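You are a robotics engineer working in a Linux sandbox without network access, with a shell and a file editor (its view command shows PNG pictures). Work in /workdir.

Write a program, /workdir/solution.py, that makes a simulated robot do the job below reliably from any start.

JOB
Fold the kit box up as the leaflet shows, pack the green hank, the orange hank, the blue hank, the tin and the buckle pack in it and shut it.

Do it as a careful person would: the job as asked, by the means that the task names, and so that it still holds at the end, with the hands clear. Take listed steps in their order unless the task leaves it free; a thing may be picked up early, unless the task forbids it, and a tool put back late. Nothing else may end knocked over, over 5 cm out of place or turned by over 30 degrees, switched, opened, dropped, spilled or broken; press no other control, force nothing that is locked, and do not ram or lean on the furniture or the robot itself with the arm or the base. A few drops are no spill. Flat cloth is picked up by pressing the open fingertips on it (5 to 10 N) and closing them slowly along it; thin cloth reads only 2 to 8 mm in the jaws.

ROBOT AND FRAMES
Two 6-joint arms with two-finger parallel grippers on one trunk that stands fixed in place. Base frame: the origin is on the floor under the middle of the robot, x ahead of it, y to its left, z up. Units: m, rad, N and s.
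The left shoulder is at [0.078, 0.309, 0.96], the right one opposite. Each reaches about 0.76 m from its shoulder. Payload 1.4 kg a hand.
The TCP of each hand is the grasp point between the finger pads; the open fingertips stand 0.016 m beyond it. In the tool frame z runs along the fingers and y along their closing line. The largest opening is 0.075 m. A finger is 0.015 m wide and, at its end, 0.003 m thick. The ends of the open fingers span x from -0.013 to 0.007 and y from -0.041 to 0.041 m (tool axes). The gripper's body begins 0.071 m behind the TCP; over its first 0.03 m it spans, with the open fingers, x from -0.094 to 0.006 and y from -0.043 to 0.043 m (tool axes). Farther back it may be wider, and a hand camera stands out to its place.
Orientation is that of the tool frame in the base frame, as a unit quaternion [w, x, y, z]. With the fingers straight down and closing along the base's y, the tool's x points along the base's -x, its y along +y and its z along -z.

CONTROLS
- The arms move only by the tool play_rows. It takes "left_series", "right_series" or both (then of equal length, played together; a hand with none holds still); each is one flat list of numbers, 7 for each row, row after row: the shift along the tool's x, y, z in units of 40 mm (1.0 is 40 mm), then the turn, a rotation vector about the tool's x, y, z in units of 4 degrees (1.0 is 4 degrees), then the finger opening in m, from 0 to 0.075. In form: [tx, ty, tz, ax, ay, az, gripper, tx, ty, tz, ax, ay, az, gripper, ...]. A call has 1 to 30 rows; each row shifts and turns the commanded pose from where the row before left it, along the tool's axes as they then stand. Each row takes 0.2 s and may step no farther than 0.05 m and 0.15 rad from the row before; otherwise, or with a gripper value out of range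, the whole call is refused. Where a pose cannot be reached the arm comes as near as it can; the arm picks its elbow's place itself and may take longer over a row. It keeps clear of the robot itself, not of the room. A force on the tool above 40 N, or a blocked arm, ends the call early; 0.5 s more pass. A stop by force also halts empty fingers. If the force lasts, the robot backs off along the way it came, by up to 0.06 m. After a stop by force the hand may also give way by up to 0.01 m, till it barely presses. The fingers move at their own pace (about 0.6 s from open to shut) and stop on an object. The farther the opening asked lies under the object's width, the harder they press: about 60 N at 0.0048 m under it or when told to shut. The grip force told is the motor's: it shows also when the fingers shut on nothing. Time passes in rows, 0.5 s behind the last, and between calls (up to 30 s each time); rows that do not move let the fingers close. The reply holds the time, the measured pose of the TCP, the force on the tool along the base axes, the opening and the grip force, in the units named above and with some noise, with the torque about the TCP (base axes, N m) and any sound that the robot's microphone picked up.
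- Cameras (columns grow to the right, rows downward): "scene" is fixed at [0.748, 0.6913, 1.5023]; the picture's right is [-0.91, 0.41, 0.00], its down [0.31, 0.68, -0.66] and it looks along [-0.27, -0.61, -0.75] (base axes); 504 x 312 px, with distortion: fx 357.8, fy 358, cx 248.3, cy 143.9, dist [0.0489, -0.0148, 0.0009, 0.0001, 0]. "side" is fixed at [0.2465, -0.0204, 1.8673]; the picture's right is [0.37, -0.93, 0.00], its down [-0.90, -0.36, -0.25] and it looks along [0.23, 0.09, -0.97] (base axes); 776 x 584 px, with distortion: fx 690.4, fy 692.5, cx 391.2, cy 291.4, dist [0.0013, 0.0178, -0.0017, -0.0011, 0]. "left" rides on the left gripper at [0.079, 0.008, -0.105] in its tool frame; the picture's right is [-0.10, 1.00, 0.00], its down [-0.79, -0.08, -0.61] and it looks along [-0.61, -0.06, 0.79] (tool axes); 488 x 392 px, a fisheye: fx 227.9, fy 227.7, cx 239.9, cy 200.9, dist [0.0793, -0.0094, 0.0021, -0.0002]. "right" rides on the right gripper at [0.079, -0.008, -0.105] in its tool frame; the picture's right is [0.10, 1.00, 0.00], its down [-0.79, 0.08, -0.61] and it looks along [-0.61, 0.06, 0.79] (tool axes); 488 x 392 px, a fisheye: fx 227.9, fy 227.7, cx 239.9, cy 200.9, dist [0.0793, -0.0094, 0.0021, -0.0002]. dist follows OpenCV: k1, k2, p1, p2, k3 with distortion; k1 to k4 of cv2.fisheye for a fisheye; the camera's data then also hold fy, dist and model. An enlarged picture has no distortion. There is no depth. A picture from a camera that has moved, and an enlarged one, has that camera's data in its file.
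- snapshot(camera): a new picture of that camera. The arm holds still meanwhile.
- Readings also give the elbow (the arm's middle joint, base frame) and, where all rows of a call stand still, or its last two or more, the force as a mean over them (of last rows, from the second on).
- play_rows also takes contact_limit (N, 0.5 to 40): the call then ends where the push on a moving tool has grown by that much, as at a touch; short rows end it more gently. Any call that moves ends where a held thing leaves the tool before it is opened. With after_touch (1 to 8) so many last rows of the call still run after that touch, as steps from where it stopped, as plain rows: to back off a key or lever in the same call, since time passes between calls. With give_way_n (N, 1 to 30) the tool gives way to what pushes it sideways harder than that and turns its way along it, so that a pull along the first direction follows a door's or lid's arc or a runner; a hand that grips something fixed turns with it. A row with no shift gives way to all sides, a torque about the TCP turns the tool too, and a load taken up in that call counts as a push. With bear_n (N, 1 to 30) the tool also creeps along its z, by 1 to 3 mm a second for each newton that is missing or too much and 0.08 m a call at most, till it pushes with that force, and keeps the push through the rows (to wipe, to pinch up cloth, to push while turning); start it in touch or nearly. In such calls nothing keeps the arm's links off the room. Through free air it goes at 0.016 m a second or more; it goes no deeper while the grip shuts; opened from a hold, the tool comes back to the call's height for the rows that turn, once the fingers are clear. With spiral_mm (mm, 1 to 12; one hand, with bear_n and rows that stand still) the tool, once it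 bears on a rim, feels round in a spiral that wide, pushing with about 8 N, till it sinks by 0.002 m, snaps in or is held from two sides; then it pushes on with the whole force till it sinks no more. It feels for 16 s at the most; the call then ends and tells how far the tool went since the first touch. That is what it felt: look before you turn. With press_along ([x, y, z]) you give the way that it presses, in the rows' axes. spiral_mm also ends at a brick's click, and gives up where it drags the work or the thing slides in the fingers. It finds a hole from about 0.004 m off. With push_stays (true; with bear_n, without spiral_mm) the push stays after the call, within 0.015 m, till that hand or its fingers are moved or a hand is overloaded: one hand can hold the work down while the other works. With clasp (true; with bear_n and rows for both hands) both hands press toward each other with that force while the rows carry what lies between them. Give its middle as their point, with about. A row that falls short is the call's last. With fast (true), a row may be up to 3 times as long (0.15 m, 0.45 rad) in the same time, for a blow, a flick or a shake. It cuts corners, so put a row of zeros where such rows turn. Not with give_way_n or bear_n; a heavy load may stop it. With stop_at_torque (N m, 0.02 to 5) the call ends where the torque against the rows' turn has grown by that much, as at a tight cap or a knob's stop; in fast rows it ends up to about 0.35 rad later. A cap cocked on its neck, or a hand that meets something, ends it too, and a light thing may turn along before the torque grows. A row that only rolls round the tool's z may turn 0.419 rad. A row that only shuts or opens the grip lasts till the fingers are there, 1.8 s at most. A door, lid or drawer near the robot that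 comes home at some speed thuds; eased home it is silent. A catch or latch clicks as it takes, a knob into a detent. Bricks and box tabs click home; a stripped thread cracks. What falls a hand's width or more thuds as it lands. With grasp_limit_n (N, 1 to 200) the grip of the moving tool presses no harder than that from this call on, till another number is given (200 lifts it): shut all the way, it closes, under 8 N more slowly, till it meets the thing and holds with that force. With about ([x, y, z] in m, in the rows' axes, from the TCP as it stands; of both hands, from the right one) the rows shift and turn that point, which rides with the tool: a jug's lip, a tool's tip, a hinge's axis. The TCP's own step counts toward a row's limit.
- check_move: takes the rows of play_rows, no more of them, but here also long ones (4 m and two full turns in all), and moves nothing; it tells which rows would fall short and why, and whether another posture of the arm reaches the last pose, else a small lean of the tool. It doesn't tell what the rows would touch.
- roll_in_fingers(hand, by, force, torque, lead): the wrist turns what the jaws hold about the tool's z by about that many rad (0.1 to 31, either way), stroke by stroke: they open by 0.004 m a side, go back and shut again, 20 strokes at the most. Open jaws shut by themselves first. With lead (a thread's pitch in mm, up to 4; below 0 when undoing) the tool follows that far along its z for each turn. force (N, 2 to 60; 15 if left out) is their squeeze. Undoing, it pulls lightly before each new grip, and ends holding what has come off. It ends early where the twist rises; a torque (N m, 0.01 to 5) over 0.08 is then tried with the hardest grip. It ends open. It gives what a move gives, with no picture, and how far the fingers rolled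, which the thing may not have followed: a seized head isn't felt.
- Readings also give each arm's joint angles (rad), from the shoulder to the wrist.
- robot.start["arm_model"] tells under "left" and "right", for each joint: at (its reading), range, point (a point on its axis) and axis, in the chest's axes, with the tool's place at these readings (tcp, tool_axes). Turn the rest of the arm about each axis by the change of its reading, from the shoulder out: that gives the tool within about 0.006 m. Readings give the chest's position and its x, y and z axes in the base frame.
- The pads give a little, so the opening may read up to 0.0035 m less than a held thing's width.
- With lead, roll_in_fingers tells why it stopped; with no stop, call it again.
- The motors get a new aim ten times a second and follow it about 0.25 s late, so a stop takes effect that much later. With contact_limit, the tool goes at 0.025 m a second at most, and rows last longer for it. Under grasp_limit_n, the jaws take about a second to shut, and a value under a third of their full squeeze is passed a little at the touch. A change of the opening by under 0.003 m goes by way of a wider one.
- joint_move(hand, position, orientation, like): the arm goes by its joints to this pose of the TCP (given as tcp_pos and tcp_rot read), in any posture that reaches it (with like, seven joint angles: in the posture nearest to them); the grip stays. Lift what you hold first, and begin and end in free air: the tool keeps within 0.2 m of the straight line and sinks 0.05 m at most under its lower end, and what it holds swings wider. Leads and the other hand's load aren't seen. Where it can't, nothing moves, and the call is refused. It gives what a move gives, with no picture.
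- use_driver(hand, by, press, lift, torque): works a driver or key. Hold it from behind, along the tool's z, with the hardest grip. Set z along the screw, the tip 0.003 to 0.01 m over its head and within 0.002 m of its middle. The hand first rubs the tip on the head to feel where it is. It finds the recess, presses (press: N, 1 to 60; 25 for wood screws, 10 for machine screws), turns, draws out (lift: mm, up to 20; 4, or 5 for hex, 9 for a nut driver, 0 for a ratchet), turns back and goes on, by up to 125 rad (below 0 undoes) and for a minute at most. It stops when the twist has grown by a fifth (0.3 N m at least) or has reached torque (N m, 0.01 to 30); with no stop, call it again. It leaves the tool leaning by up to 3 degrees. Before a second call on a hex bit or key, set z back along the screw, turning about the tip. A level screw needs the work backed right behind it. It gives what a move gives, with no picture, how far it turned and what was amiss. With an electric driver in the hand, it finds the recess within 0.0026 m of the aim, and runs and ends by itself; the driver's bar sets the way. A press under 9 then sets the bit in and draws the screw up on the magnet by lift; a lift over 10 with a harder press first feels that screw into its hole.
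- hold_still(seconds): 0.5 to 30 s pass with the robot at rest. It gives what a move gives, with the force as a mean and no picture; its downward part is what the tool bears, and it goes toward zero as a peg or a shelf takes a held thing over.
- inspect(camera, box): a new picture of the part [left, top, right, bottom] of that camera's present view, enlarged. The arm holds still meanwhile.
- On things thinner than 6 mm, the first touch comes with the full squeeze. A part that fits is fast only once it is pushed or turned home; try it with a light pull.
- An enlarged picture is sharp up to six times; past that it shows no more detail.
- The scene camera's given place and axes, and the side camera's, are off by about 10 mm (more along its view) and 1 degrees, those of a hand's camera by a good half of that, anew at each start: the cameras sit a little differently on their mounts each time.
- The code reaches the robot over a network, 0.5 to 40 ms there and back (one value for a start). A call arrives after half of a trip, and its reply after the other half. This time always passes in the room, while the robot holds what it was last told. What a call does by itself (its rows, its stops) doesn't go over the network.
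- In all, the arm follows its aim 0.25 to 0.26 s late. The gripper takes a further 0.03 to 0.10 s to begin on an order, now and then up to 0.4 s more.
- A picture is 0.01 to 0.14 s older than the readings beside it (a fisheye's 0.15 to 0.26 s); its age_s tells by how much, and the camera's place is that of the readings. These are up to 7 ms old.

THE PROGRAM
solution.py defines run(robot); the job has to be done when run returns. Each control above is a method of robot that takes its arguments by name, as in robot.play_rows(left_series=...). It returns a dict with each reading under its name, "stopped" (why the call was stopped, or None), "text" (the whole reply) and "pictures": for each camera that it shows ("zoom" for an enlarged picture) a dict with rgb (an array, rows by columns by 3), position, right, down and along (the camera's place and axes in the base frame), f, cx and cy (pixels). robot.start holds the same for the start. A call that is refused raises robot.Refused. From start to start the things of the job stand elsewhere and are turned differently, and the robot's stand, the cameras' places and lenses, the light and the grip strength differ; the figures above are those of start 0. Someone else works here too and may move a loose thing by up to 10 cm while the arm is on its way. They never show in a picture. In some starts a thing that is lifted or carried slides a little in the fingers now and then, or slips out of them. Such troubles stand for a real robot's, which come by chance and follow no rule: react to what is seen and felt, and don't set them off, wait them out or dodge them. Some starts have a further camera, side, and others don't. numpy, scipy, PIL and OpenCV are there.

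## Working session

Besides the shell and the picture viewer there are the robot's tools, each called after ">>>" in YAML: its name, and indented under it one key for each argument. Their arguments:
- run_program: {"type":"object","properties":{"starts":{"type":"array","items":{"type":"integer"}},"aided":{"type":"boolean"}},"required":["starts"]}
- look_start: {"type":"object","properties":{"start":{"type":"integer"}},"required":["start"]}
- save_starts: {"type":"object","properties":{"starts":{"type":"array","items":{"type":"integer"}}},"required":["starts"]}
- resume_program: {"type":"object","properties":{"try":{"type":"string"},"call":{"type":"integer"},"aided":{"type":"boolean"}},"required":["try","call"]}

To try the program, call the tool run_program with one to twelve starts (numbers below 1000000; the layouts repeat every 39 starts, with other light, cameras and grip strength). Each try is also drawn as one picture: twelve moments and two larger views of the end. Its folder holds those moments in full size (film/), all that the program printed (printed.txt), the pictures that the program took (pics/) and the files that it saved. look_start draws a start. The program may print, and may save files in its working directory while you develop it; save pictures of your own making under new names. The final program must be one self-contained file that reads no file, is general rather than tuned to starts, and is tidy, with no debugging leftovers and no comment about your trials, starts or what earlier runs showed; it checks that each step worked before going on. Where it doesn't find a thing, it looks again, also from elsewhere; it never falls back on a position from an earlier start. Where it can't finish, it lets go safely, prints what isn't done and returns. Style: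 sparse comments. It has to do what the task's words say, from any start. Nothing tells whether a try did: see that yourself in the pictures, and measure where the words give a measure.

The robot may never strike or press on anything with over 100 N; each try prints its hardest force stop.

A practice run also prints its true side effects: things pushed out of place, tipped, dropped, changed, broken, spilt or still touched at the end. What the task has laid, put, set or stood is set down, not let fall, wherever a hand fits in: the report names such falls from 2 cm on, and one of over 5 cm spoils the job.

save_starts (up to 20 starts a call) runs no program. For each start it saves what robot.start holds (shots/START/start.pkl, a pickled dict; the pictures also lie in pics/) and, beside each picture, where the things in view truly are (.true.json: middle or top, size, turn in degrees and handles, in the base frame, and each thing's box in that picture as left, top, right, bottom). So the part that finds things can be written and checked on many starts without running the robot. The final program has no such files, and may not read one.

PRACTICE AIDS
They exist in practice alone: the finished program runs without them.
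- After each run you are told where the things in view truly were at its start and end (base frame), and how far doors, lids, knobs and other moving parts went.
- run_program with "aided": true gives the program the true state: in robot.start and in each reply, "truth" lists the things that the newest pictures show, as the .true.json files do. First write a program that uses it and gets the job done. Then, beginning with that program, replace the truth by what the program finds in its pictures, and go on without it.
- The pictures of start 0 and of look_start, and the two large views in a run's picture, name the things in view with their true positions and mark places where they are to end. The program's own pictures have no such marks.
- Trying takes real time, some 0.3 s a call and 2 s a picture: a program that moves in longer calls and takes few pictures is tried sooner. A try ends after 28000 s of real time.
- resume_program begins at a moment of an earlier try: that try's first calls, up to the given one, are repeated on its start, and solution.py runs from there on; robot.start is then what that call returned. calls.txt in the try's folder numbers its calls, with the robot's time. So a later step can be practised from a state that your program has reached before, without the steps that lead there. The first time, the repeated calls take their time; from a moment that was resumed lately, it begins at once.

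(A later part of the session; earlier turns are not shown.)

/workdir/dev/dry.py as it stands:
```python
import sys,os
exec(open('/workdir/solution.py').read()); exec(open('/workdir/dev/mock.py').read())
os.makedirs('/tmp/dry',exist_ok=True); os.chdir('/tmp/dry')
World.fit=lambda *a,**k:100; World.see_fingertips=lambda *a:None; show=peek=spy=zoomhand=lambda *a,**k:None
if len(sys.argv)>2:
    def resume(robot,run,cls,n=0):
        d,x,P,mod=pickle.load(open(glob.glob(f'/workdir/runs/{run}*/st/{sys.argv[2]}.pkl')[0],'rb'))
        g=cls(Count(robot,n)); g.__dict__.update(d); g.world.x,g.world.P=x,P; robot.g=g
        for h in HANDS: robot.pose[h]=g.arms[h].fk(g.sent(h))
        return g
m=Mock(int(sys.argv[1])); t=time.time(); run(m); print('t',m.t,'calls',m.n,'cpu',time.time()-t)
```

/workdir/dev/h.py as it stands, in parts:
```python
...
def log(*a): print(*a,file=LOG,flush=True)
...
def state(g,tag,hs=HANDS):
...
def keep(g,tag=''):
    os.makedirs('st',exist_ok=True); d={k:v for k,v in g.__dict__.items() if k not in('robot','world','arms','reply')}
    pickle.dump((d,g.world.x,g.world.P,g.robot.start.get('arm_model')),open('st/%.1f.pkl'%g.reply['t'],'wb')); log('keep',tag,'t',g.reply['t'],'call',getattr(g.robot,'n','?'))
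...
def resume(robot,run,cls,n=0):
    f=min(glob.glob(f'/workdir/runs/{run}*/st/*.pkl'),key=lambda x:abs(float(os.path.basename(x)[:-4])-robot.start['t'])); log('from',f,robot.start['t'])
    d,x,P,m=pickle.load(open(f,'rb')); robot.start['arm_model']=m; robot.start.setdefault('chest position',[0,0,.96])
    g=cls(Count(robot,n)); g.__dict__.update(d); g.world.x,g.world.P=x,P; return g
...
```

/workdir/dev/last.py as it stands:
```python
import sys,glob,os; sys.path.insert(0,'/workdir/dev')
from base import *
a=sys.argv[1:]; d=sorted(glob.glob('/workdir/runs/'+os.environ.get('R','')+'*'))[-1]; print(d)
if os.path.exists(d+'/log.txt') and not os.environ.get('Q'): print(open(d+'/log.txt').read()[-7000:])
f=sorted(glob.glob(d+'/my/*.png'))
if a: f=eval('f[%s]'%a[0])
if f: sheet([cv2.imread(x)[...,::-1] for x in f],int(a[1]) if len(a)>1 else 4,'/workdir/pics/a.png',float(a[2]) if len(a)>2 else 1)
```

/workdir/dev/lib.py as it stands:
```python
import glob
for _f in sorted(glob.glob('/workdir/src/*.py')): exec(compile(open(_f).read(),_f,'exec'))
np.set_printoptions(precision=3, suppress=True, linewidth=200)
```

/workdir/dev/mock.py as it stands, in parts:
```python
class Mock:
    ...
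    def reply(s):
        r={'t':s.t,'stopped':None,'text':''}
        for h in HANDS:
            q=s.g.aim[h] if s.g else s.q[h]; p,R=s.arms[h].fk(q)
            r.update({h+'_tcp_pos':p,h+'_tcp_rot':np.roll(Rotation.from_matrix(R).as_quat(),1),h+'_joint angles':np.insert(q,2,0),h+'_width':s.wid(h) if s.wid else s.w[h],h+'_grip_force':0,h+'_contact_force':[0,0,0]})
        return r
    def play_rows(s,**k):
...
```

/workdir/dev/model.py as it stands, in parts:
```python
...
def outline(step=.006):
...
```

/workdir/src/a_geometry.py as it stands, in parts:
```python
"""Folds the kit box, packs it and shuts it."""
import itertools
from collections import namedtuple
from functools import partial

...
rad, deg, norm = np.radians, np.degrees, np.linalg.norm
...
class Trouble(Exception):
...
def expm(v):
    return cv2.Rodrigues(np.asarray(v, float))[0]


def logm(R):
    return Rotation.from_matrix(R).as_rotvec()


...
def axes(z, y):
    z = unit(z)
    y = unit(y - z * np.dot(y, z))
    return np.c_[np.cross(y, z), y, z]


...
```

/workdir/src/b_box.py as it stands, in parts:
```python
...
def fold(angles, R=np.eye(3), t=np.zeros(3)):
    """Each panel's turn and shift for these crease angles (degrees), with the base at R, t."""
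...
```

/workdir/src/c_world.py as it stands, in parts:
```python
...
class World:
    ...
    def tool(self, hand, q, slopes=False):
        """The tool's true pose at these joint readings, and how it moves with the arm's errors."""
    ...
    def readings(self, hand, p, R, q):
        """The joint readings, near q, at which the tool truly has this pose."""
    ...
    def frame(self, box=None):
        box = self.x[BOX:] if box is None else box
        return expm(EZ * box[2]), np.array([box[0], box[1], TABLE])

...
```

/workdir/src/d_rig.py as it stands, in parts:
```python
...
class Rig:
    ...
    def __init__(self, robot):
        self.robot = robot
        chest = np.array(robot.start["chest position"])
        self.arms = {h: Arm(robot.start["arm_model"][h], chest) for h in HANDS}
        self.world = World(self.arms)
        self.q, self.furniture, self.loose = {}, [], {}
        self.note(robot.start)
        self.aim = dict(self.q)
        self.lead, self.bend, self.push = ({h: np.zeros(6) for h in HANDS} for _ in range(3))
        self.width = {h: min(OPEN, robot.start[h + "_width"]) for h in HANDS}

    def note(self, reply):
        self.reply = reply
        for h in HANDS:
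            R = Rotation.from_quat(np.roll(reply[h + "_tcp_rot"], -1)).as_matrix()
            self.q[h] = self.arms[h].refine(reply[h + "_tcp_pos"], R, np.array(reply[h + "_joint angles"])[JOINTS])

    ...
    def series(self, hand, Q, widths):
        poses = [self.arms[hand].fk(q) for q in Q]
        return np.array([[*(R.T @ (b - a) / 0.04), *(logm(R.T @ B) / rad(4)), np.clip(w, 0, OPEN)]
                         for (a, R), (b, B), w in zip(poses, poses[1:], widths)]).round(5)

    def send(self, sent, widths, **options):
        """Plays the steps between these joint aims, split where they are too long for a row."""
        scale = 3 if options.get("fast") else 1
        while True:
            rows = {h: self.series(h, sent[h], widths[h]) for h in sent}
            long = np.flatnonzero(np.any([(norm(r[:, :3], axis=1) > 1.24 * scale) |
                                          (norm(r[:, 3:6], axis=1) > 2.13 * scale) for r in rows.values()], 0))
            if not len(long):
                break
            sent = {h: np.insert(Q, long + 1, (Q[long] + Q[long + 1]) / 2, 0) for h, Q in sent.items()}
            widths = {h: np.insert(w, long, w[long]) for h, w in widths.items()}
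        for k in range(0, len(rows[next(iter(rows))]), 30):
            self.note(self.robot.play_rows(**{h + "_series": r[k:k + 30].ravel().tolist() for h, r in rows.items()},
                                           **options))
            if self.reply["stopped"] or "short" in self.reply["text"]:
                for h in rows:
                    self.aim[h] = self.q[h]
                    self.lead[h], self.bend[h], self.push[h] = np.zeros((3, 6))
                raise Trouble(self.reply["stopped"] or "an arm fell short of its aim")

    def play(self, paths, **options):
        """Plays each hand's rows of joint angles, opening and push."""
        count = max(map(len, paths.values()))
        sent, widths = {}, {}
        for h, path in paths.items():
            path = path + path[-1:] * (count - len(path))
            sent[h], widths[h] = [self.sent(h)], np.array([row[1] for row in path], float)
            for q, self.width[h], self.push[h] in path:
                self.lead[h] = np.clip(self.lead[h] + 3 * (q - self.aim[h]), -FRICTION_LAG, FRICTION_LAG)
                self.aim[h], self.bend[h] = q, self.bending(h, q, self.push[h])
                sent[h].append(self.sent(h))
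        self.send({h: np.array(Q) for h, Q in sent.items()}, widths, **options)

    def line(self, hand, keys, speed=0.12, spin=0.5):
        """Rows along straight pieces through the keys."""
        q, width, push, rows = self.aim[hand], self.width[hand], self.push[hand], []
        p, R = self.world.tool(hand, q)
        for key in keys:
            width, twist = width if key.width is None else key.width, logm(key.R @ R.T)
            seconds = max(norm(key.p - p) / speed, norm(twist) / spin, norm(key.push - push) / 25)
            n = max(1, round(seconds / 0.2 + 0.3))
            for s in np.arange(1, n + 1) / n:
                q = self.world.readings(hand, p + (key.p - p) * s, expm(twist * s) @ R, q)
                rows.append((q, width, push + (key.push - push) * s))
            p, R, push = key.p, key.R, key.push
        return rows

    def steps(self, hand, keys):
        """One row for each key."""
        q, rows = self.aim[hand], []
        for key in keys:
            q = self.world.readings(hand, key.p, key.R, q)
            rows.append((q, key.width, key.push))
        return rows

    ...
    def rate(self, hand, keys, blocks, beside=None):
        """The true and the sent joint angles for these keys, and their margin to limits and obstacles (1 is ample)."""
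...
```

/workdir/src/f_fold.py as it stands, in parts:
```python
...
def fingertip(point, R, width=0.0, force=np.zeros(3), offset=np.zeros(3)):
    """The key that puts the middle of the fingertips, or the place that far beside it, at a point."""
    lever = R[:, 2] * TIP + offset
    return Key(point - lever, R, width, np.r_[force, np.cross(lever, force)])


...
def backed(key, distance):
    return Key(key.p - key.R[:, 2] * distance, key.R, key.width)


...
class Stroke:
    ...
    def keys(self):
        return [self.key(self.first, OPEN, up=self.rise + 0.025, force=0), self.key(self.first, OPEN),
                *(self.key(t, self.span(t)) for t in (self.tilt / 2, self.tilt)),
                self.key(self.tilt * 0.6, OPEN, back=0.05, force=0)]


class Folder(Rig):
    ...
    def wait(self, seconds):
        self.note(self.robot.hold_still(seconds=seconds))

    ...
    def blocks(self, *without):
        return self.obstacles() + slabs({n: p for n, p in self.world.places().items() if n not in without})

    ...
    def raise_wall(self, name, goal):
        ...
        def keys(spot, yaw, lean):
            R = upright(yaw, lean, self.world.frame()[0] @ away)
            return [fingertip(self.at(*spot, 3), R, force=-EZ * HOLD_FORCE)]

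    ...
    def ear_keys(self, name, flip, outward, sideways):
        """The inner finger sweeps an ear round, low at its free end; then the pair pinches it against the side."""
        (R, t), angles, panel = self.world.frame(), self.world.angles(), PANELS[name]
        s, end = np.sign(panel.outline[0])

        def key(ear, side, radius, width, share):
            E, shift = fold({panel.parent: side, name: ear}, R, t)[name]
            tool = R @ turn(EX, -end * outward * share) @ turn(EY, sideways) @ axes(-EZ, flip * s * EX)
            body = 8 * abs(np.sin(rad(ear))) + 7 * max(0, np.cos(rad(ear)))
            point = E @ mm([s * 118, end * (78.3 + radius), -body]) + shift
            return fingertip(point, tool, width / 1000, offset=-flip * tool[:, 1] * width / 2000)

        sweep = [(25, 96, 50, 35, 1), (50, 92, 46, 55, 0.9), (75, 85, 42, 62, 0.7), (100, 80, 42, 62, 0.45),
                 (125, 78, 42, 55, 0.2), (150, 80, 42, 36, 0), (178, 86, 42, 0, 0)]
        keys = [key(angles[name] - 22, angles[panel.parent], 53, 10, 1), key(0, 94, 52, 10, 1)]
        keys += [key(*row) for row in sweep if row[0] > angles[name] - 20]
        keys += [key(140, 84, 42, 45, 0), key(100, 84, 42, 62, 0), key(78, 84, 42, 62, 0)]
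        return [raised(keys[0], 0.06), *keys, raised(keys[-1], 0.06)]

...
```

View /workdir/pics/a.png

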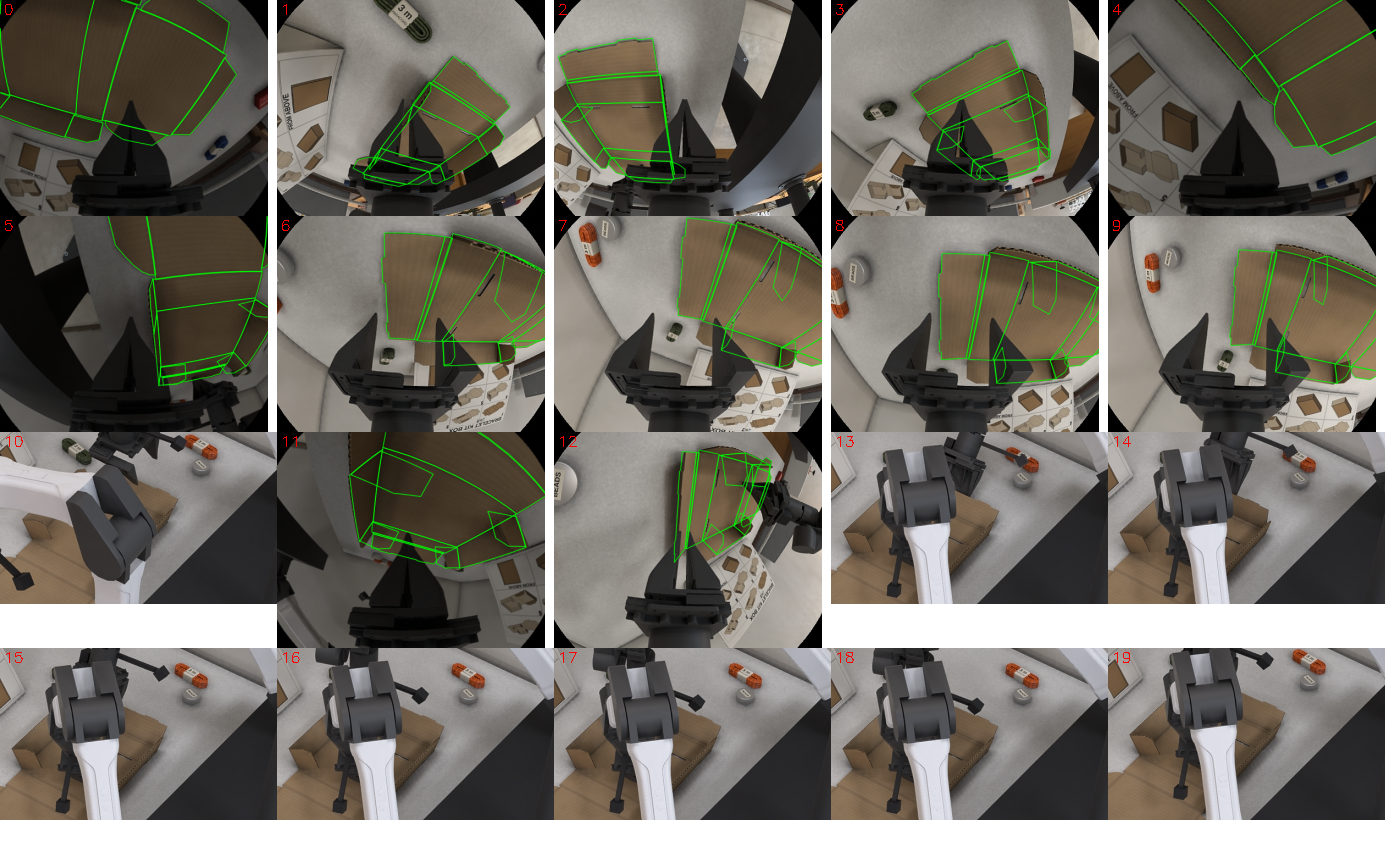

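```bash
cd /workdir && tail -5 runs/034*/calls.txt | cut -c1-300; ls runs/034*; python3 - <<'EOF'
s=open('src/d_rig.py').read()
old=s[s.index("    def send(self"):s.index("    def play(self")]
new='''    def send(self, sent, widths, **options):
        """Plays the steps between these joint aims, split where they are too long for a row."""
        scale = 3 if options.get("fast") else 1
        while len(next(iter(widths.values()))):
            rows = {h: self.series(h, sent[h][:31], widths[h]) for h in sent}
            long = np.flatnonzero(np.any([(norm(r[:, :3], axis=1) > 1.24 * scale) |
                                          (norm(r[:, 3:6], axis=1) > 2.13 * scale) for r in rows.values()], 0))
            if len(long):
                sent = {h: np.insert(Q, long + 1, (Q[long] + Q[long + 1]) / 2, 0) for h, Q in sent.items()}
                widths = {h: np.insert(w, long, w[long]) for h, w in widths.items()}
                continue
            self.note(self.robot.play_rows(**{h + "_series": r.ravel().tolist() for h, r in rows.items()}, **options))
            why = self.reply["stopped"] or ("short" in self.reply["text"] and "an arm fell short of its aim")
            slip = why and "held thing left" in why and not self.carrying and re.search(r"row (\\d+)", why)
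            if why and not slip:
                for h in rows:
                    self.aim[h] = self.q[h]
                    self.lead[h], self.bend[h], self.push[h] = np.zeros((3, 6))
                raise Trouble(why)
            done = max(1, int(slip.group(1)) - 1) if slip else 30
            widths = {h: w[min(done, len(w) - bool(slip)):] for h, w in widths.items()}
            sent = {h: np.vstack([self.q[h] if slip else Q[-len(widths[h]) - 1], Q[len(Q) - len(widths[h]):]])
                    for h, Q in sent.items()}

'''
s=s.replace(old,new)
s=s.replace("self.q, self.furniture, self.loose = {}, [], {}","self.q, self.furniture, self.loose, self.carrying = {}, [], {}, False")
old=s[s.index("    def line(self"):s.index("    def steps(self")]
new='''    def line(self, hand, keys, speed=0.12, spin=0.5):
        """Rows along straight pieces through the keys."""
        q, width, push, rows = self.aim[hand], self.width[hand], self.push[hand], []
        p, R = self.world.tool(hand, q)
        for key in keys:
            twist, before, after = logm(key.R @ R.T), width, width if key.width is None else key.width
            seconds = max(norm(key.p - p) / speed, norm(twist) / spin, norm(key.push - push) / 25)
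            n = max(1, round(seconds / 0.2 + 0.3))
            for s in np.arange(1, n + 1) / n:
                q = self.world.readings(hand, p + (key.p - p) * s, expm(twist * s) @ R, q)
                wanted = before + (after - before) * s
                if s == 1 or min(abs(wanted - width), abs(wanted - after)) > 0.0032:
                    width = wanted
                rows.append((q, width, push + (key.push - push) * s))
            p, R, push = key.p, key.R, key.push
        return rows

'''
s=s.replace(old,new)
open('src/d_rig.py','w').write(s)
s=open('src/a_geometry.py').read()
s=s.replace("import itertools\n","import itertools\nimport re\n")
open('src/a_geometry.py','w').write(s)
s=open('src/f_fold.py').read()
s=s.replace("keys += [key(140, 84, 42, 45, 0), key(100, 84, 42, 62, 0), key(78, 84, 42, 62, 0)]","keys += [key(140, 82, 38, 42, 0), key(105, 80, 36, 58, 0), key(78, 80, 36, 58, 0)]")
open('src/f_fold.py','w').write(s)
s=open('dev/last.py').read()
s=s.replace("if f: sheet","if os.path.exists('/workdir/pics/a.png'): os.remove('/workdir/pics/a.png')\nif f: sheet")
open('dev/last.py','w').write(s)
EOF
cat > dev/lg.sh <<'EOF'
#!/bin/bash
# compact log of the last (or given) run
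d=$(ls -d /workdir/runs/$1* | tail -1); echo $d
grep -v "${V:-  look}" $d/log.txt | sed "s/'//g; s/right /R/g; s/left /L/g; s/front /f/g; s/back /b/g; s/[A-Za-z ]*: -\?1[,}] \?//g" | cut -c1-${W:-250}
EOF
chmod +x dev/lg.sh; python3 dev/dry.py 10 110.7 | tail -2
```

```text
62 119.2 s play_rows
63 120.8 s play_rows
64 123.9 s play_rows
65 126.7 s play_rows
66 127.8 s play_rows
calls.txt
film
film.png
log.txt
my
pics
printed.txt
solution.py
keep rolled t 99.60000000000002 call 123
t 99.60000000000002 calls 46 cpu 1.8746540546417236
```

>>> resume_program:
  try: "032_start10"
  call: 57
  aided: true

```text
start 10: the program ran to its end; ended at 224 s after 66 calls; force stops 0; side effects: kit is still touched; kit inner is still touched; picture: runs/035_start10/film.png
truly, at the start (base frame, m): kit box middle [0.41, -0.068, 0.741], turned 4.0 degrees; green hank middle [0.61, -0.254, 0.75], turned 169.0 degrees; kit box inside top [0.41, -0.066, 0.743], turned 4.0 degrees; orange hank middle [0.394, -0.451, 0.75], turned 175.0 degrees; blue hank middle [0.473, 0.386, 0.75], turned 14.0 degrees; tin middle [0.353, -0.39, 0.749], turned 160.0 degrees; buckle pack middle [0.289, 0.377, 0.749], turned -29.0 degrees; cord end fuser plug middle [0.28, 0.553, 0.83], turned 180.0 degrees; kit box left front ear middle [0.29, -0.185, 0.741], turned to -0.0 degrees (shut 90.0, open 0.0); kit box inner wall middle [0.422, -0.235, 0.741], turned to -0.0 degrees (shut 90.0, open 0.0); kit box wall top middle [0.42, -0.206, 0.741], turned to -0.0 degrees (shut 90.0, open 0.0); top right parts cabinet drawer middle [0.495, 0.665, 0.904], slid to 0.0 (shut 0.0, open 0.125); kit box front wall middle [0.418, -0.176, 0.741], turned to -0.0 degrees (shut 90.0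, open 0.0); middle right parts cabinet drawer middle [0.495, 0.665, 0.84], slid to 0.0 (shut 0.0, open 0.125); kit box left side middle [0.282, -0.078, 0.741], turned to 0.0 degrees (shut 90.0, open 0.0); cord end fuser cord middle [0.279, 0.641, 0.76]
truly, at the end (base frame, m): kit box middle [0.426, -0.058, 0.741], turned 5.0 degrees; green hank middle [0.61, -0.254, 0.75], turned 169.0 degrees; kit box inside top [0.426, -0.056, 0.743], turned 5.0 degrees; orange hank middle [0.394, -0.451, 0.75], turned 175.0 degrees; blue hank middle [0.473, 0.386, 0.75], turned 14.0 degrees; tin middle [0.353, -0.39, 0.749], turned 160.0 degrees; buckle pack middle [0.289, 0.377, 0.749], turned -29.0 degrees; kit box inner wall middle [0.435, -0.156, 0.822], turned to 31.4 degrees (shut 90.0, open 0.0); kit box wall top middle [0.436, -0.161, 0.793], turned to 6.7 degrees (shut 90.0, open 0.0); kit box left side middle [0.315, -0.068, 0.766], turned to 66.8 degrees (shut 90.0, open 0.0); kit box back wall middle [0.416, 0.05, 0.741], turned to 0.1 degrees (shut 90.0, open 0.0); kit box left back ear middle [0.309, 0.039, 0.768], turned to 8.9 degrees (shut 90.0, open 0.0); kit box front wall middle [0.435, -0.15, 0.766], turned to 66.3 degrees (shut 90.0, open 0.0); kit box right front ear middle [0.517, -0.13, 0.777], turned to 84.9 degrees (shut 90.0, open 0.0); kit box left front ear middle [0.349, -0.15, 0.777], turned to 78.6 degrees (shut 90.0, open 0.0); kit box right back ear middle [0.502, 0.03, 0.777], turned to 86.9 degrees (shut 90.0, open 0.0)
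truly, parts that move: kit box left front ear turns from 90 (shut) to 0 (open) degrees: -0 at the start, -0.4 to 131 on the way, 78.6 at the end; kit box inner wall turns from 90 (shut) to 0 (open) degrees: -0 at the start, -0.1 to 55.7 on the way, 31.4 at the end; kit box wall top turns from 90 (shut) to 0 (open) degrees: -0 at the start, -0.4 to 17.1 on the way, 6.7 at the end; top right parts cabinet drawer slides from 0 (shut) to 125 (open) mm: 0 at the start, 0 to 0 on the way, 0 at the end; kit box front wall turns from 90 (shut) to 0 (open) degrees: -0 at the start, -6.7 to 101.6 on the way, 66.3 at the end; middle right parts cabinet drawer slides from 0 (shut) to 125 (open) mm: 0 at the start, 0 to 0 on the way, 0 at the end; kit box left side turns from 90 (shut) to 0 (open) degrees: 0 at the start, 0 to 114.8 on the way, 66.8 at the end; kit box left back ear turns from 90 (shut) to 0 (open) degrees: -0.4 at the start, -0.9 to 22 on the way, 8.9 at the end
```

```bash
cd /workdir && Q=1 python3 dev/last.py '6:' 5 .7; dev/lg.sh
```

```text
/workdir/runs/035_start10
/workdir/runs/035_start10
from /workdir/runs/032_start10/st/110.7.pkl 110.8
Rfear R(Rfear, -1, 38, -10)
118 ear R tip 112 -129 21 | miss -6 -1 -2 | F 6 -0 -3 | w 34.9 g 0 {Rfear: 21,[(0.406, -0.066, 4.0, 0)]
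120 ear R tip 95 -87 32 | miss -3 5 -2 | F -4 -2 2 | w 62.1 g 0 {Rfear: 102, Rside: 88,[(0.405, -0.066, 4.0, 0)]
123 ear R tip 100 -39 19 | miss -0 2 -1 | F -4 -3 2 | w 18.5 g 1 {Rfear: 167, Rside: 90,[(0.405, -0.066, 4.0, 0)]
125 ear done R tip 102 -94 89 | miss -2 -2 -0 | F 0 -0 -2 | w 58.1 g 0 {Rfear: 85,Rside: 78} [(0.405, -0.067, 4.0, 0)]
Lfear R(Lfear, 1, 38, 0)
129 ear R tip -112 -127 15 | miss 5 -2 2 | F -4 -0 1 | w 35.3 g 0 {Lfear: 15,[(0.405, -0.067, 4.0, 0)]
131 ear R tip -122 -105 19 | miss 29 25 6 | F -7 -6 4 | w 62.1 g 0 {Lfear: 17, bwall: 2,Lside: 115,fwall: -7} [(0.405, -0.067, 4.0, 2)]
135 ear R tip -106 -43 16 | miss 7 6 2 | F -5 -5 2 | w 0.1 g 14 {Lside: 98, Lfear: 6,[(0.406, -0.065, 5.0, 0)]
137 ear done R tip -101 -95 84 | miss -0 -1 -0 | F -0 -0 -2 | w 58.0 g 0 {Lfear: 6, Lside: 76,[(0.418, -0.066, 8.0, 0)]
Rbear L(Rbear, 1, 38, -20)
147 ear L tip 114 132 27 | miss -9 0 -5 | F 4 -2 -1 | w 34.7 g 0 {Rbear: 28, Lfear: 6, Rfear: 85, Rside: 92} [(0.418, -0.066, 8.0, 0)]
148 ear L tip 92 87 34 | miss -1 -4 1 | F -5 8 2 | w 62.4 g 0 {Rbear: 107, Rside: 90, Lfear: 6, Rfear: 85} [(0.418, -0.066, 8.0, 0)]
152 ear L tip 109 41 30 | miss -10 -5 -12 | F 5 -2 2 | w 18.3 g 10 {Rbear: 172, Rside: 92, Lfear: 6, Rfear: 85, Lside: 76} [(0.418, -0.066, 8.0, 0)]
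154 ear done L tip 97 94 88 | miss 2 3 6 | F -1 0 -2 | w 57.7 g 0 {Rbear: 88, Lfear: 6, Rside: 79, Rfear: 85} [(0.414, -0.064, 9.0, 0)]
Lbear L(Lbear, -1, 38, 0)
159 ear L tip -111 130 15 | miss 5 -1 2 | F -4 1 3 | w 35.4 g 0 {Lbear: 17, Lfear: 6, Rfear: 85} [(0.414, -0.064, 9.0, 0)]
161 ear L tip -116 114 19 | miss 23 -34 7 | F -6 10 4 | w 61.2 g 0 {Lbear: 22,Lfear: 6, bwall: -8, Lside: 112, Rfear: 85} [(0.416, -0.065, 9.0, 1)]
164 ear L tip -104 43 17 | miss 4 -6 1 | F -5 8 2 | w 8.5 g 0 {Lside: 95, Lbear: 9, Lfear: 5, Rfear: 84} [(0.417, -0.066, 8.0, 0)]
166 ear done L tip -100 97 83 | miss -1 -1 0 | F 2 -5 -2 | w 57.8 g 0 {Lbear: 9, Lfear: 5, Lside: 76, Rfear: 84} [(0.427, -0.064, 6.0, 0)]
keep ears t 168.4 call 87
  stroke wall top flip -1 lean 20 tilt 34 origin 0 -134 0 pin 9.5 meas 12.4 shut 9.1
174 gripped R tip -10 -162 -2 | miss 10 3 3 | F -0 -0 25 | w 69.9 g 7 {Lfear: 5, Rfear: 84, Lside: 76, Rside: 78, Rbear: 87} [(0.427, -0.066, 6.0, 0)]
179 done R tip -0 -173 16 | miss 0 12 -3 | F -2 -1 2 | w 74.3 g 0 {inner wall: 11, wall top: 3, Lfear: 5, Rfear: 84, Lside: 76, Rside: 78, Rbear: 87} [(0.427, -0.063, 6.0, 0)]
180 after R tip -23 -163 82 | miss 2 2 1 | F -1 1 -3 | w 74.6 g 0 {inner wall: 11, wall top: 3, Lfear: 5, Rfear: 84, Lside: 76, Rside: 78, Rbear: 87} [(0.426, -0.061, 5.0, 0)]
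  stroke wall top flip -1 lean 20 tilt 41 origin 0 -134 0 pin 10.7 meas 11.6 shut 8.4
185 gripped R tip -9 -156 -1 | miss 9 -2 4 | F -1 -2 26 | w 67.9 g 8 {inner wall: 11, wall top: 4, Lfear: 5, Rfear: 84, Lside: 76, Rside: 78, Rbear: 87} [(0.426, -0.061, 5.0, 0)]
191 done R tip -2 -173 17 | miss 2 13 -4 | F 2 -1 0 | w 74.7 g 0 {inner wall: 22,fwall: -2, Lfear: 5, Rfear: 84, Lside: 76, Rside: 78, Rbear: 87} [(0.426, -0.06, 5.0, 0)]
192 after R tip -0 -163 85 | miss 0 0 -3 | F -1 0 -2 | w 75.0 g 0 {inner wall: 22, wall top: 2,Rfear: 84, Lfear: 5, Lside: 76, Rside: 78, Rbear: 87} [(0.426, -0.058, 5.0, 0)]
keep top t 192.0 call 99
lift R(0, 1, 0, 52)
202 pinched L tip -53 35 -1 | miss 8 -5 4 | F 2 -2 21 | w 0.1 g 26 R tip -6 -156 24 | miss 6 -3 3 | F -5 0 1 | w 2.2 g 51 {inner wall: 39, wall top: 10, fwall: 2, Lside: 75, Lbear: 9, Lfear: 5, Rfear: 84, Rbear: 87} [(0.426, -0.058, 5.0, 0)]
204 lift L tip -53 35 -1 | miss 8 -5 4 | F 3 -2 20 | w 0.1 g 26 R tip -5 -141 51 | miss 5 2 11 | F 6 -1 -7 | w 2.2 g 51 {inner wall: 43, wall top: 14, fwall: 21, Lside: 49, Lbear: 9, Rfear: 84, Lfear: 29, Rbear: 87} [(0.426, -0.058, 6.0, 0)]
206 lift L tip -53 35 -1 | miss 8 -5 4 | F 1 -2 20 | w 0.1 g 26 R tip -6 -92 84 | miss 6 13 7 | F -6 -6 -4 | w 2.2 g 51 {inner wall: 19, wall top: 5, fwall: 74, Lside: 48, Lbear: 9, Rfear: 85, Lfear: 78, Rbear: 87} [(0.426, -0.058, 6.0, 0)]
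210 lifted R tip -2 -149 119 | miss 1 -1 -1 | F -4 1 -2 | w 50.0 g 0 {inner wall: 25, Lside: 58, Lbear: 9, wall top: 5, fwall: 34, Rbear: 87, Lfear: 49, Rfear: 85} [(0.426, -0.058, 5.0, 0)]
keep lifted t 209.5 call 108
roll R(25, 1, 0, 55)
214 roll R tip 22 -130 67 | miss 3 6 5 | F 2 -2 -3 | w 34.9 g 0 {inner wall: 26, wall top: 6, fwall: 58, Lside: 55, Rfear: 85, Lbear: 9, Lfear: 68, Rbear: 87} [(0.426, -0.058, 5.0, 0)]
215 roll R tip 23 -87 72 | miss 2 9 -2 | F -4 -3 3 | w 49.9 g 0 {inner wall: 33, wall top: 9, fwall: 91, Lside: 57, Rfear: 92, Lbear: 9, Lfear: 99, Rbear: 87} [(0.426, -0.058, 5.0, 0)]
217 roll R tip 23 -71 62 | miss 2 6 -13 | F -3 -4 5 | w 51.9 g 0 {wall top: 14, inner wall: 44, fwall: 100, Lside: 64, Rfear: 141, Lbear: 9, Lfear: 121, Rside: 74} [(0.426, -0.058, 5.0, 0)]
218 roll R tip 23 -62 61 | miss 2 -6 -28 | F -0 -3 11 | w 35.9 g 0 {wall top: 16, inner wall: 48, fwall: 102, Lside: 67, Rfear: 143, Lbear: 9, Lfear: 127, Rside: 72} [(0.426, -0.058, 5.0, 0)]
219 roll R tip 24 -55 60 | miss 1 -20 -38 | F -2 1 16 | w 14.3 g 0 {inner wall: 53, wall top: 17, fwall: 101, Lside: 68, Rfear: 135, Lbear: 9, Lfear: 130, Rside: 70} [(0.426, -0.058, 5.0, 0)]
221 pinched R tip 24 -49 60 | miss 1 -26 -38 | F 1 3 16 | w 0.0 g 17 {inner wall: 56, wall top: 17, fwall: 100, Lside: 70, Rfear: 131, Lbear: 9, Lfear: 131, Rside: 70} [(0.426, -0.058, 5.0, 0)]
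224 rolled R tip 24 -79 98 | miss 1 4 4 | F 2 1 -2 | w 35.1 g 1 {inner wall: 31, wall top: 7, Lside: 67, Lbear: 9, fwall: 66, Rfear: 85, Lfear: 79, Rbear: 87} [(0.426, -0.058, 5.0, 0)]
keep rolled t 223.5 call 123
```

View /workdir/pics/a.png

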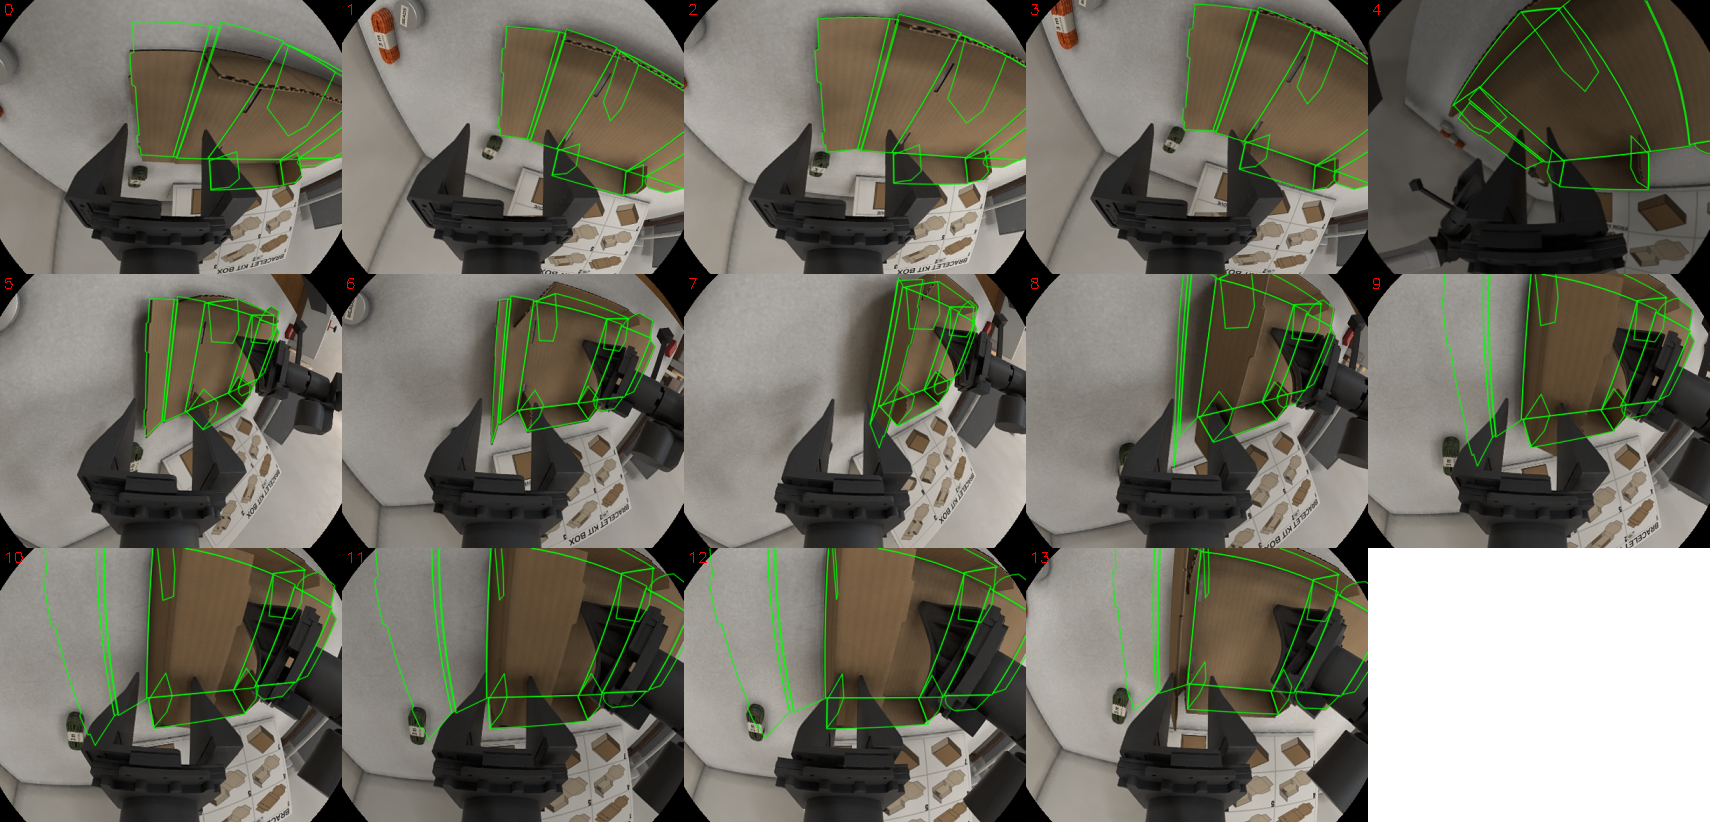

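```bash
cd /workdir
cat > solution.py <<'EOF'
exec(open('/workdir/dev/h.py').read())
def run(robot):
    g=resume(robot,'032',Dev,57)
    try:
      g.raise_wall('right side',165); g.raise_wall('right side',175)
      g.raise_wall('left side',137); g.raise_wall('left side',150); keep(g,'sides')
      g.wait(20); state(g,'waited')
    except Trouble as e: log(e)
EOF
cat > /tmp/t.py <<'EOF'
import sys
sys.argv=['x','10','110.7']
src=open('/workdir/dev/dry.py').read().replace("m=Mock(int(sys.argv[1])); t=time.time(); run(m); print('t',m.t,'calls',m.n,'cpu',time.time()-t)","")
exec(src)
m=Mock(10); g=resume(m,'032',Dev,57)
def ear_keys(self,name,goal,flip,lean,side):
        angles, panel = self.world.angles(), PANELS[name]
        s=np.sign(panel.outline[0,0]); end=np.sign(panel.pivot[1])
        spot = mm([s * 134, end * 119, 1.5])
        def key(side, ear, width):
            E, t = fold({panel.parent: side, name: ear}, *self.world.frame())[name]
            a=rad(lean); z=-s*E[:,0]*np.cos(a)-end*E[:,1]*np.sin(a)
            return fingertip(E @ spot + t, axes(z, flip * E[:, 2]), width)
        first=key(side,0,.04)
        return [backed(first,.04),*(key(side,e,0) for e in np.linspace(0,goal,8))]
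for yaw in (-25,0,25):
  print('yaw',yaw,' x: .32 .36 .40 .44 .48 ; each RF LF RB LB (max goal/10)')
  for y in (-.12,-.06,0,.06):
    row=[]
    for x in (.32,.36,.40,.44,.48):
        g.world.x[BOX:BOX+3]=x,y,rad(yaw); c=[]
        for name in ('right front ear','left front ear','right back ear','left back ear'):
            bl=g.blocks(name,PANELS[name].parent); best=0
            for goal in (165,140,100,60):
                if any(g.rate(h,ear_keys(g,name,goal,f,l,sd),bl)[1]>0 for h in HANDS for f in (1,-1) for l in (0,20,35,-20) for sd in (88,)): best=goal; break
            c.append('%2d'%(best//10))
        row.append(' '.join(c))
    print('%5.2f'%y,' | '.join(row))
EOF
python3 /tmp/t.py
```

```text
yaw -25  x: .32 .36 .40 .44 .48 ; each RF LF RB LB (max goal/10)
-0.12 16  0  6 16 | 16  0  6 16 | 16 14  6 16 | 16 16  0 16 | 16 10  0 16
-0.06 16  0 14 16 | 16  0  6 16 | 16 16  0 16 | 16 16  0 16 | 16 16  0 16
 0.00 14  0 16 16 | 14  0 16 16 | 14 16  0 16 | 14 16  0 16 | 10 16  0 16
 0.06 16  0 16 16 | 16  0 16 16 | 14 16  0 16 | 14 16  0 16 | 10 16  0 16
yaw 0  x: .32 .36 .40 .44 .48 ; each RF LF RB LB (max goal/10)
-0.12 16 16 14 16 | 16 16 10 16 | 16 16 10 16 | 16 16 10 16 |  0 16  0 16
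-0.06 16 16 16  6 | 16 16 16 14 | 16 16 10 14 | 14 16 10 16 |  0 16  0 14
 0.00 16 16 16 16 | 16 16 16 14 | 16 16 16 16 | 14 16 14 16 |  0 16  0 14
 0.06 16  6 16 16 | 16 14 16 16 | 10 14 16 16 | 10 14 16 16 |  0 14  0 16
yaw 25  x: .32 .36 .40 .44 .48 ; each RF LF RB LB (max goal/10)
-0.12 16 16 16  0 | 16 16 16  0 | 16 16 16 16 |  0 16 10 16 |  0 16  6 16
-0.06 16 16 16  0 | 16 16 16  0 |  0 16 14 16 |  0 16 14 16 |  0 16 10 16
 0.00 16 16 14  0 | 16 16 14  0 |  0 16 14 16 |  0 16 14 16 |  0 16 10 16
 0.06 14 16 16  0 |  6 16 16  0 |  0 16 16 16 |  0 16 14 16 |  0 16 14 16
```

>>> resume_program:
  try: "032_start10"
  call: 57
  aided: true

```text
start 10: the program ran to its end; ended at 187 s after 25 calls; force stops 0; side effects: none; picture: runs/036_start10/film.png
truly, at the start (base frame, m): kit box middle [0.41, -0.068, 0.741], turned 4.0 degrees; green hank middle [0.61, -0.254, 0.75], turned 169.0 degrees; kit box inside top [0.41, -0.066, 0.743], turned 4.0 degrees; orange hank middle [0.394, -0.451, 0.75], turned 175.0 degrees; blue hank middle [0.473, 0.386, 0.75], turned 14.0 degrees; tin middle [0.353, -0.39, 0.749], turned 160.0 degrees; buckle pack middle [0.289, 0.377, 0.749], turned -29.0 degrees; cord end fuser plug middle [0.28, 0.553, 0.83], turned 180.0 degrees; kit box left front ear middle [0.29, -0.185, 0.741], turned to -0.0 degrees (shut 90.0, open 0.0); kit box inner wall middle [0.422, -0.235, 0.741], turned to -0.0 degrees (shut 90.0, open 0.0); kit box wall top middle [0.42, -0.206, 0.741], turned to -0.0 degrees (shut 90.0, open 0.0); top right parts cabinet drawer middle [0.495, 0.665, 0.904], slid to 0.0 (shut 0.0, open 0.125); kit box front wall middle [0.418, -0.176, 0.741], turned to -0.0 degrees (shut 90.0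, open 0.0); middle right parts cabinet drawer middle [0.495, 0.665, 0.84], slid to 0.0 (shut 0.0, open 0.125); kit box left side middle [0.282, -0.078, 0.741], turned to 0.0 degrees (shut 90.0, open 0.0); cord end fuser cord middle [0.279, 0.641, 0.76]
truly, at the end (base frame, m): kit box middle [0.404, -0.066, 0.741], turned 4.0 degrees; green hank middle [0.61, -0.254, 0.75], turned 169.0 degrees; kit box inside top [0.404, -0.064, 0.743], turned 4.0 degrees; orange hank middle [0.394, -0.451, 0.75], turned 175.0 degrees; blue hank middle [0.473, 0.386, 0.75], turned 14.0 degrees; tin middle [0.353, -0.39, 0.749], turned 160.0 degrees; buckle pack middle [0.289, 0.377, 0.749], turned -29.0 degrees; kit box left front ear middle [0.307, -0.181, 0.768], turned to 0.5 degrees (shut 90.0, open 0.0); kit box left side middle [0.298, -0.074, 0.768], turned to 81.1 degrees (shut 90.0, open 0.0); kit box front wall middle [0.412, -0.174, 0.742], turned to 0.1 degrees (shut 90.0, open 0.0); kit box wall top middle [0.414, -0.204, 0.742], turned to -0.1 degrees (shut 90.0, open 0.0); kit box inner wall middle [0.416, -0.233, 0.742], turned to -0.0 degrees (shut 90.0, open 0.0); kit box left back ear middle [0.291, 0.034, 0.768], turned to 0.5 degrees (shut 90.0, open 0.0); kit box back wall middle [0.396, 0.042, 0.742], turned to 0.0 degrees (shut 90.0, open 0.0); kit box right side middle [0.507, -0.058, 0.768], turned to 85.6 degrees (shut 90.0, open 0.0); kit box right front ear middle [0.518, -0.165, 0.768], turned to -5.9 degrees (shut 90.0, open 0.0)
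truly, parts that move: kit box left front ear turns from 90 (shut) to 0 (open) degrees: -0 at the start, -0.4 to 0.5 on the way, 0.5 at the end; kit box inner wall turns from 90 (shut) to 0 (open) degrees: -0 at the start, -0.1 to -0 on the way, -0 at the end; kit box wall top turns from 90 (shut) to 0 (open) degrees: -0 at the start, -0.1 to -0 on the way, -0.1 at the end; top right parts cabinet drawer slides from 0 (shut) to 125 (open) mm: 0 at the start, 0 to 0 on the way, 0 at the end; kit box front wall turns from 90 (shut) to 0 (open) degrees: -0 at the start, -0 to 0.1 on the way, 0.1 at the end; middle right parts cabinet drawer slides from 0 (shut) to 125 (open) mm: 0 at the start, 0 to 0 on the way, 0 at the end; kit box left side turns from 90 (shut) to 0 (open) degrees: 0 at the start, 0 to 81.1 on the way, 81.1 at the end; kit box left back ear turns from 90 (shut) to 0 (open) degrees: -0.4 at the start, -0.4 to 0.5 on the way, 0.5 at the end
```

```bash
cd /workdir && dev/lg.sh
```

```text
/workdir/runs/036_start10
from /workdir/runs/032_start10/st/110.7.pkl 110.8
  stroke Rside flip -1 lean 0 tilt 34 origin 102 -55 0 pin 42.0 meas 45.3 shut 15.6
116 gripped R tip 86 -52 -0 | miss 0 -3 4 | F 0 2 19 | w 55.8 g 0 {Rside: 78,Lside: 76} [(0.406, -0.066, 4.0, 0)]
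123 done R tip 95 -55 27 | miss -5 0 -3 | F -3 -1 0 | w 75.0 g 0 {Rfear: -3, Rside: 84, Rbear: -3, Lside: 76} [(0.406, -0.066, 4.0, 0)]
125 after R tip 92 -57 81 | miss 3 1 2 | F -8 -3 0 | w 75.1 g 0 {Rfear: -3, Rside: 84, Rbear: -3, Lside: 76} [(0.406, -0.066, 4.0, 0)]
  stroke Rside flip -1 lean 0 tilt 34 origin 102 -55 0 pin 42.0 meas 39.3 shut 5.5
130 gripped R tip 79 -51 -1 | miss 5 -4 5 | F 3 2 21 | w 45.1 g 8 {Rfear: -3, Rside: 93, Rbear: -3, Lside: 76} [(0.406, -0.066, 4.0, 0)]
137 done R tip 94 -54 27 | miss -4 -1 -3 | F -3 -2 -1 | w 74.9 g 0 {Rfear: -6, Rside: 86, Rbear: -6, Lside: 76} [(0.406, -0.066, 4.0, 0)]
139 after R tip 94 -55 81 | miss 2 0 2 | F -5 -1 1 | w 75.0 g 0 {Rfear: -6, Rside: 86, Rbear: -6, Lside: 76} [(0.406, -0.066, 4.0, 0)]
  stroke Lside flip 1 lean 0 tilt 34 origin -102 -55 0 pin 42.0 meas 43.4 shut 30.8
144 gripped R tip -93 -56 2 | miss 5 1 2 | F -3 1 24 | w 55.8 g 0 {Lside: 76, Rside: 86, Rfear: -6} [(0.405, -0.066, 4.0, 0)]
151 done R tip -95 -55 27 | miss 4 0 -3 | F 8 2 -1 | w 74.7 g 0 {Lside: 76, Rside: 86, Rfear: -6} [(0.405, -0.066, 4.0, 0)]
152 after R tip -97 -57 80 | miss 3 2 3 | F 5 2 -1 | w 74.8 g 0 {Lside: 76, Rside: 86, Rfear: -6} [(0.405, -0.066, 4.0, 0)]
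  stroke Lside flip 1 lean 0 tilt 34 origin -102 -55 0 pin 42.0 meas 40.6 shut 22.8
158 gripped R tip -91 -56 2 | miss 4 1 2 | F -0 -0 20 | w 52.9 g 0 {Lside: 76, Rside: 86, Rfear: -6} [(0.404, -0.066, 4.0, 0)]
164 done R tip -97 -55 27 | miss 6 0 -3 | F 7 2 0 | w 74.3 g 0 {Lside: 81, Rside: 86, Rfear: -6} [(0.404, -0.066, 4.0, 0)]
166 after R tip -95 -56 81 | miss 2 2 2 | F 7 4 -2 | w 74.4 g 0 {Lside: 81, Rside: 86, Rfear: -6} [(0.404, -0.066, 4.0, 0)]
keep sides t 166.0 call 81
187 waited L tip -23 396 215 | miss 1 -2 -0 | F -0 -1 1 | w 74.5 g 0 R tip -96 -55 81 | miss 2 1 2 | F 3 -1 -1 | w 74.4 g 0 {Lside: 81, Rside: 86, Rfear: -6} [(0.404, -0.066, 4.0, 0)]
```

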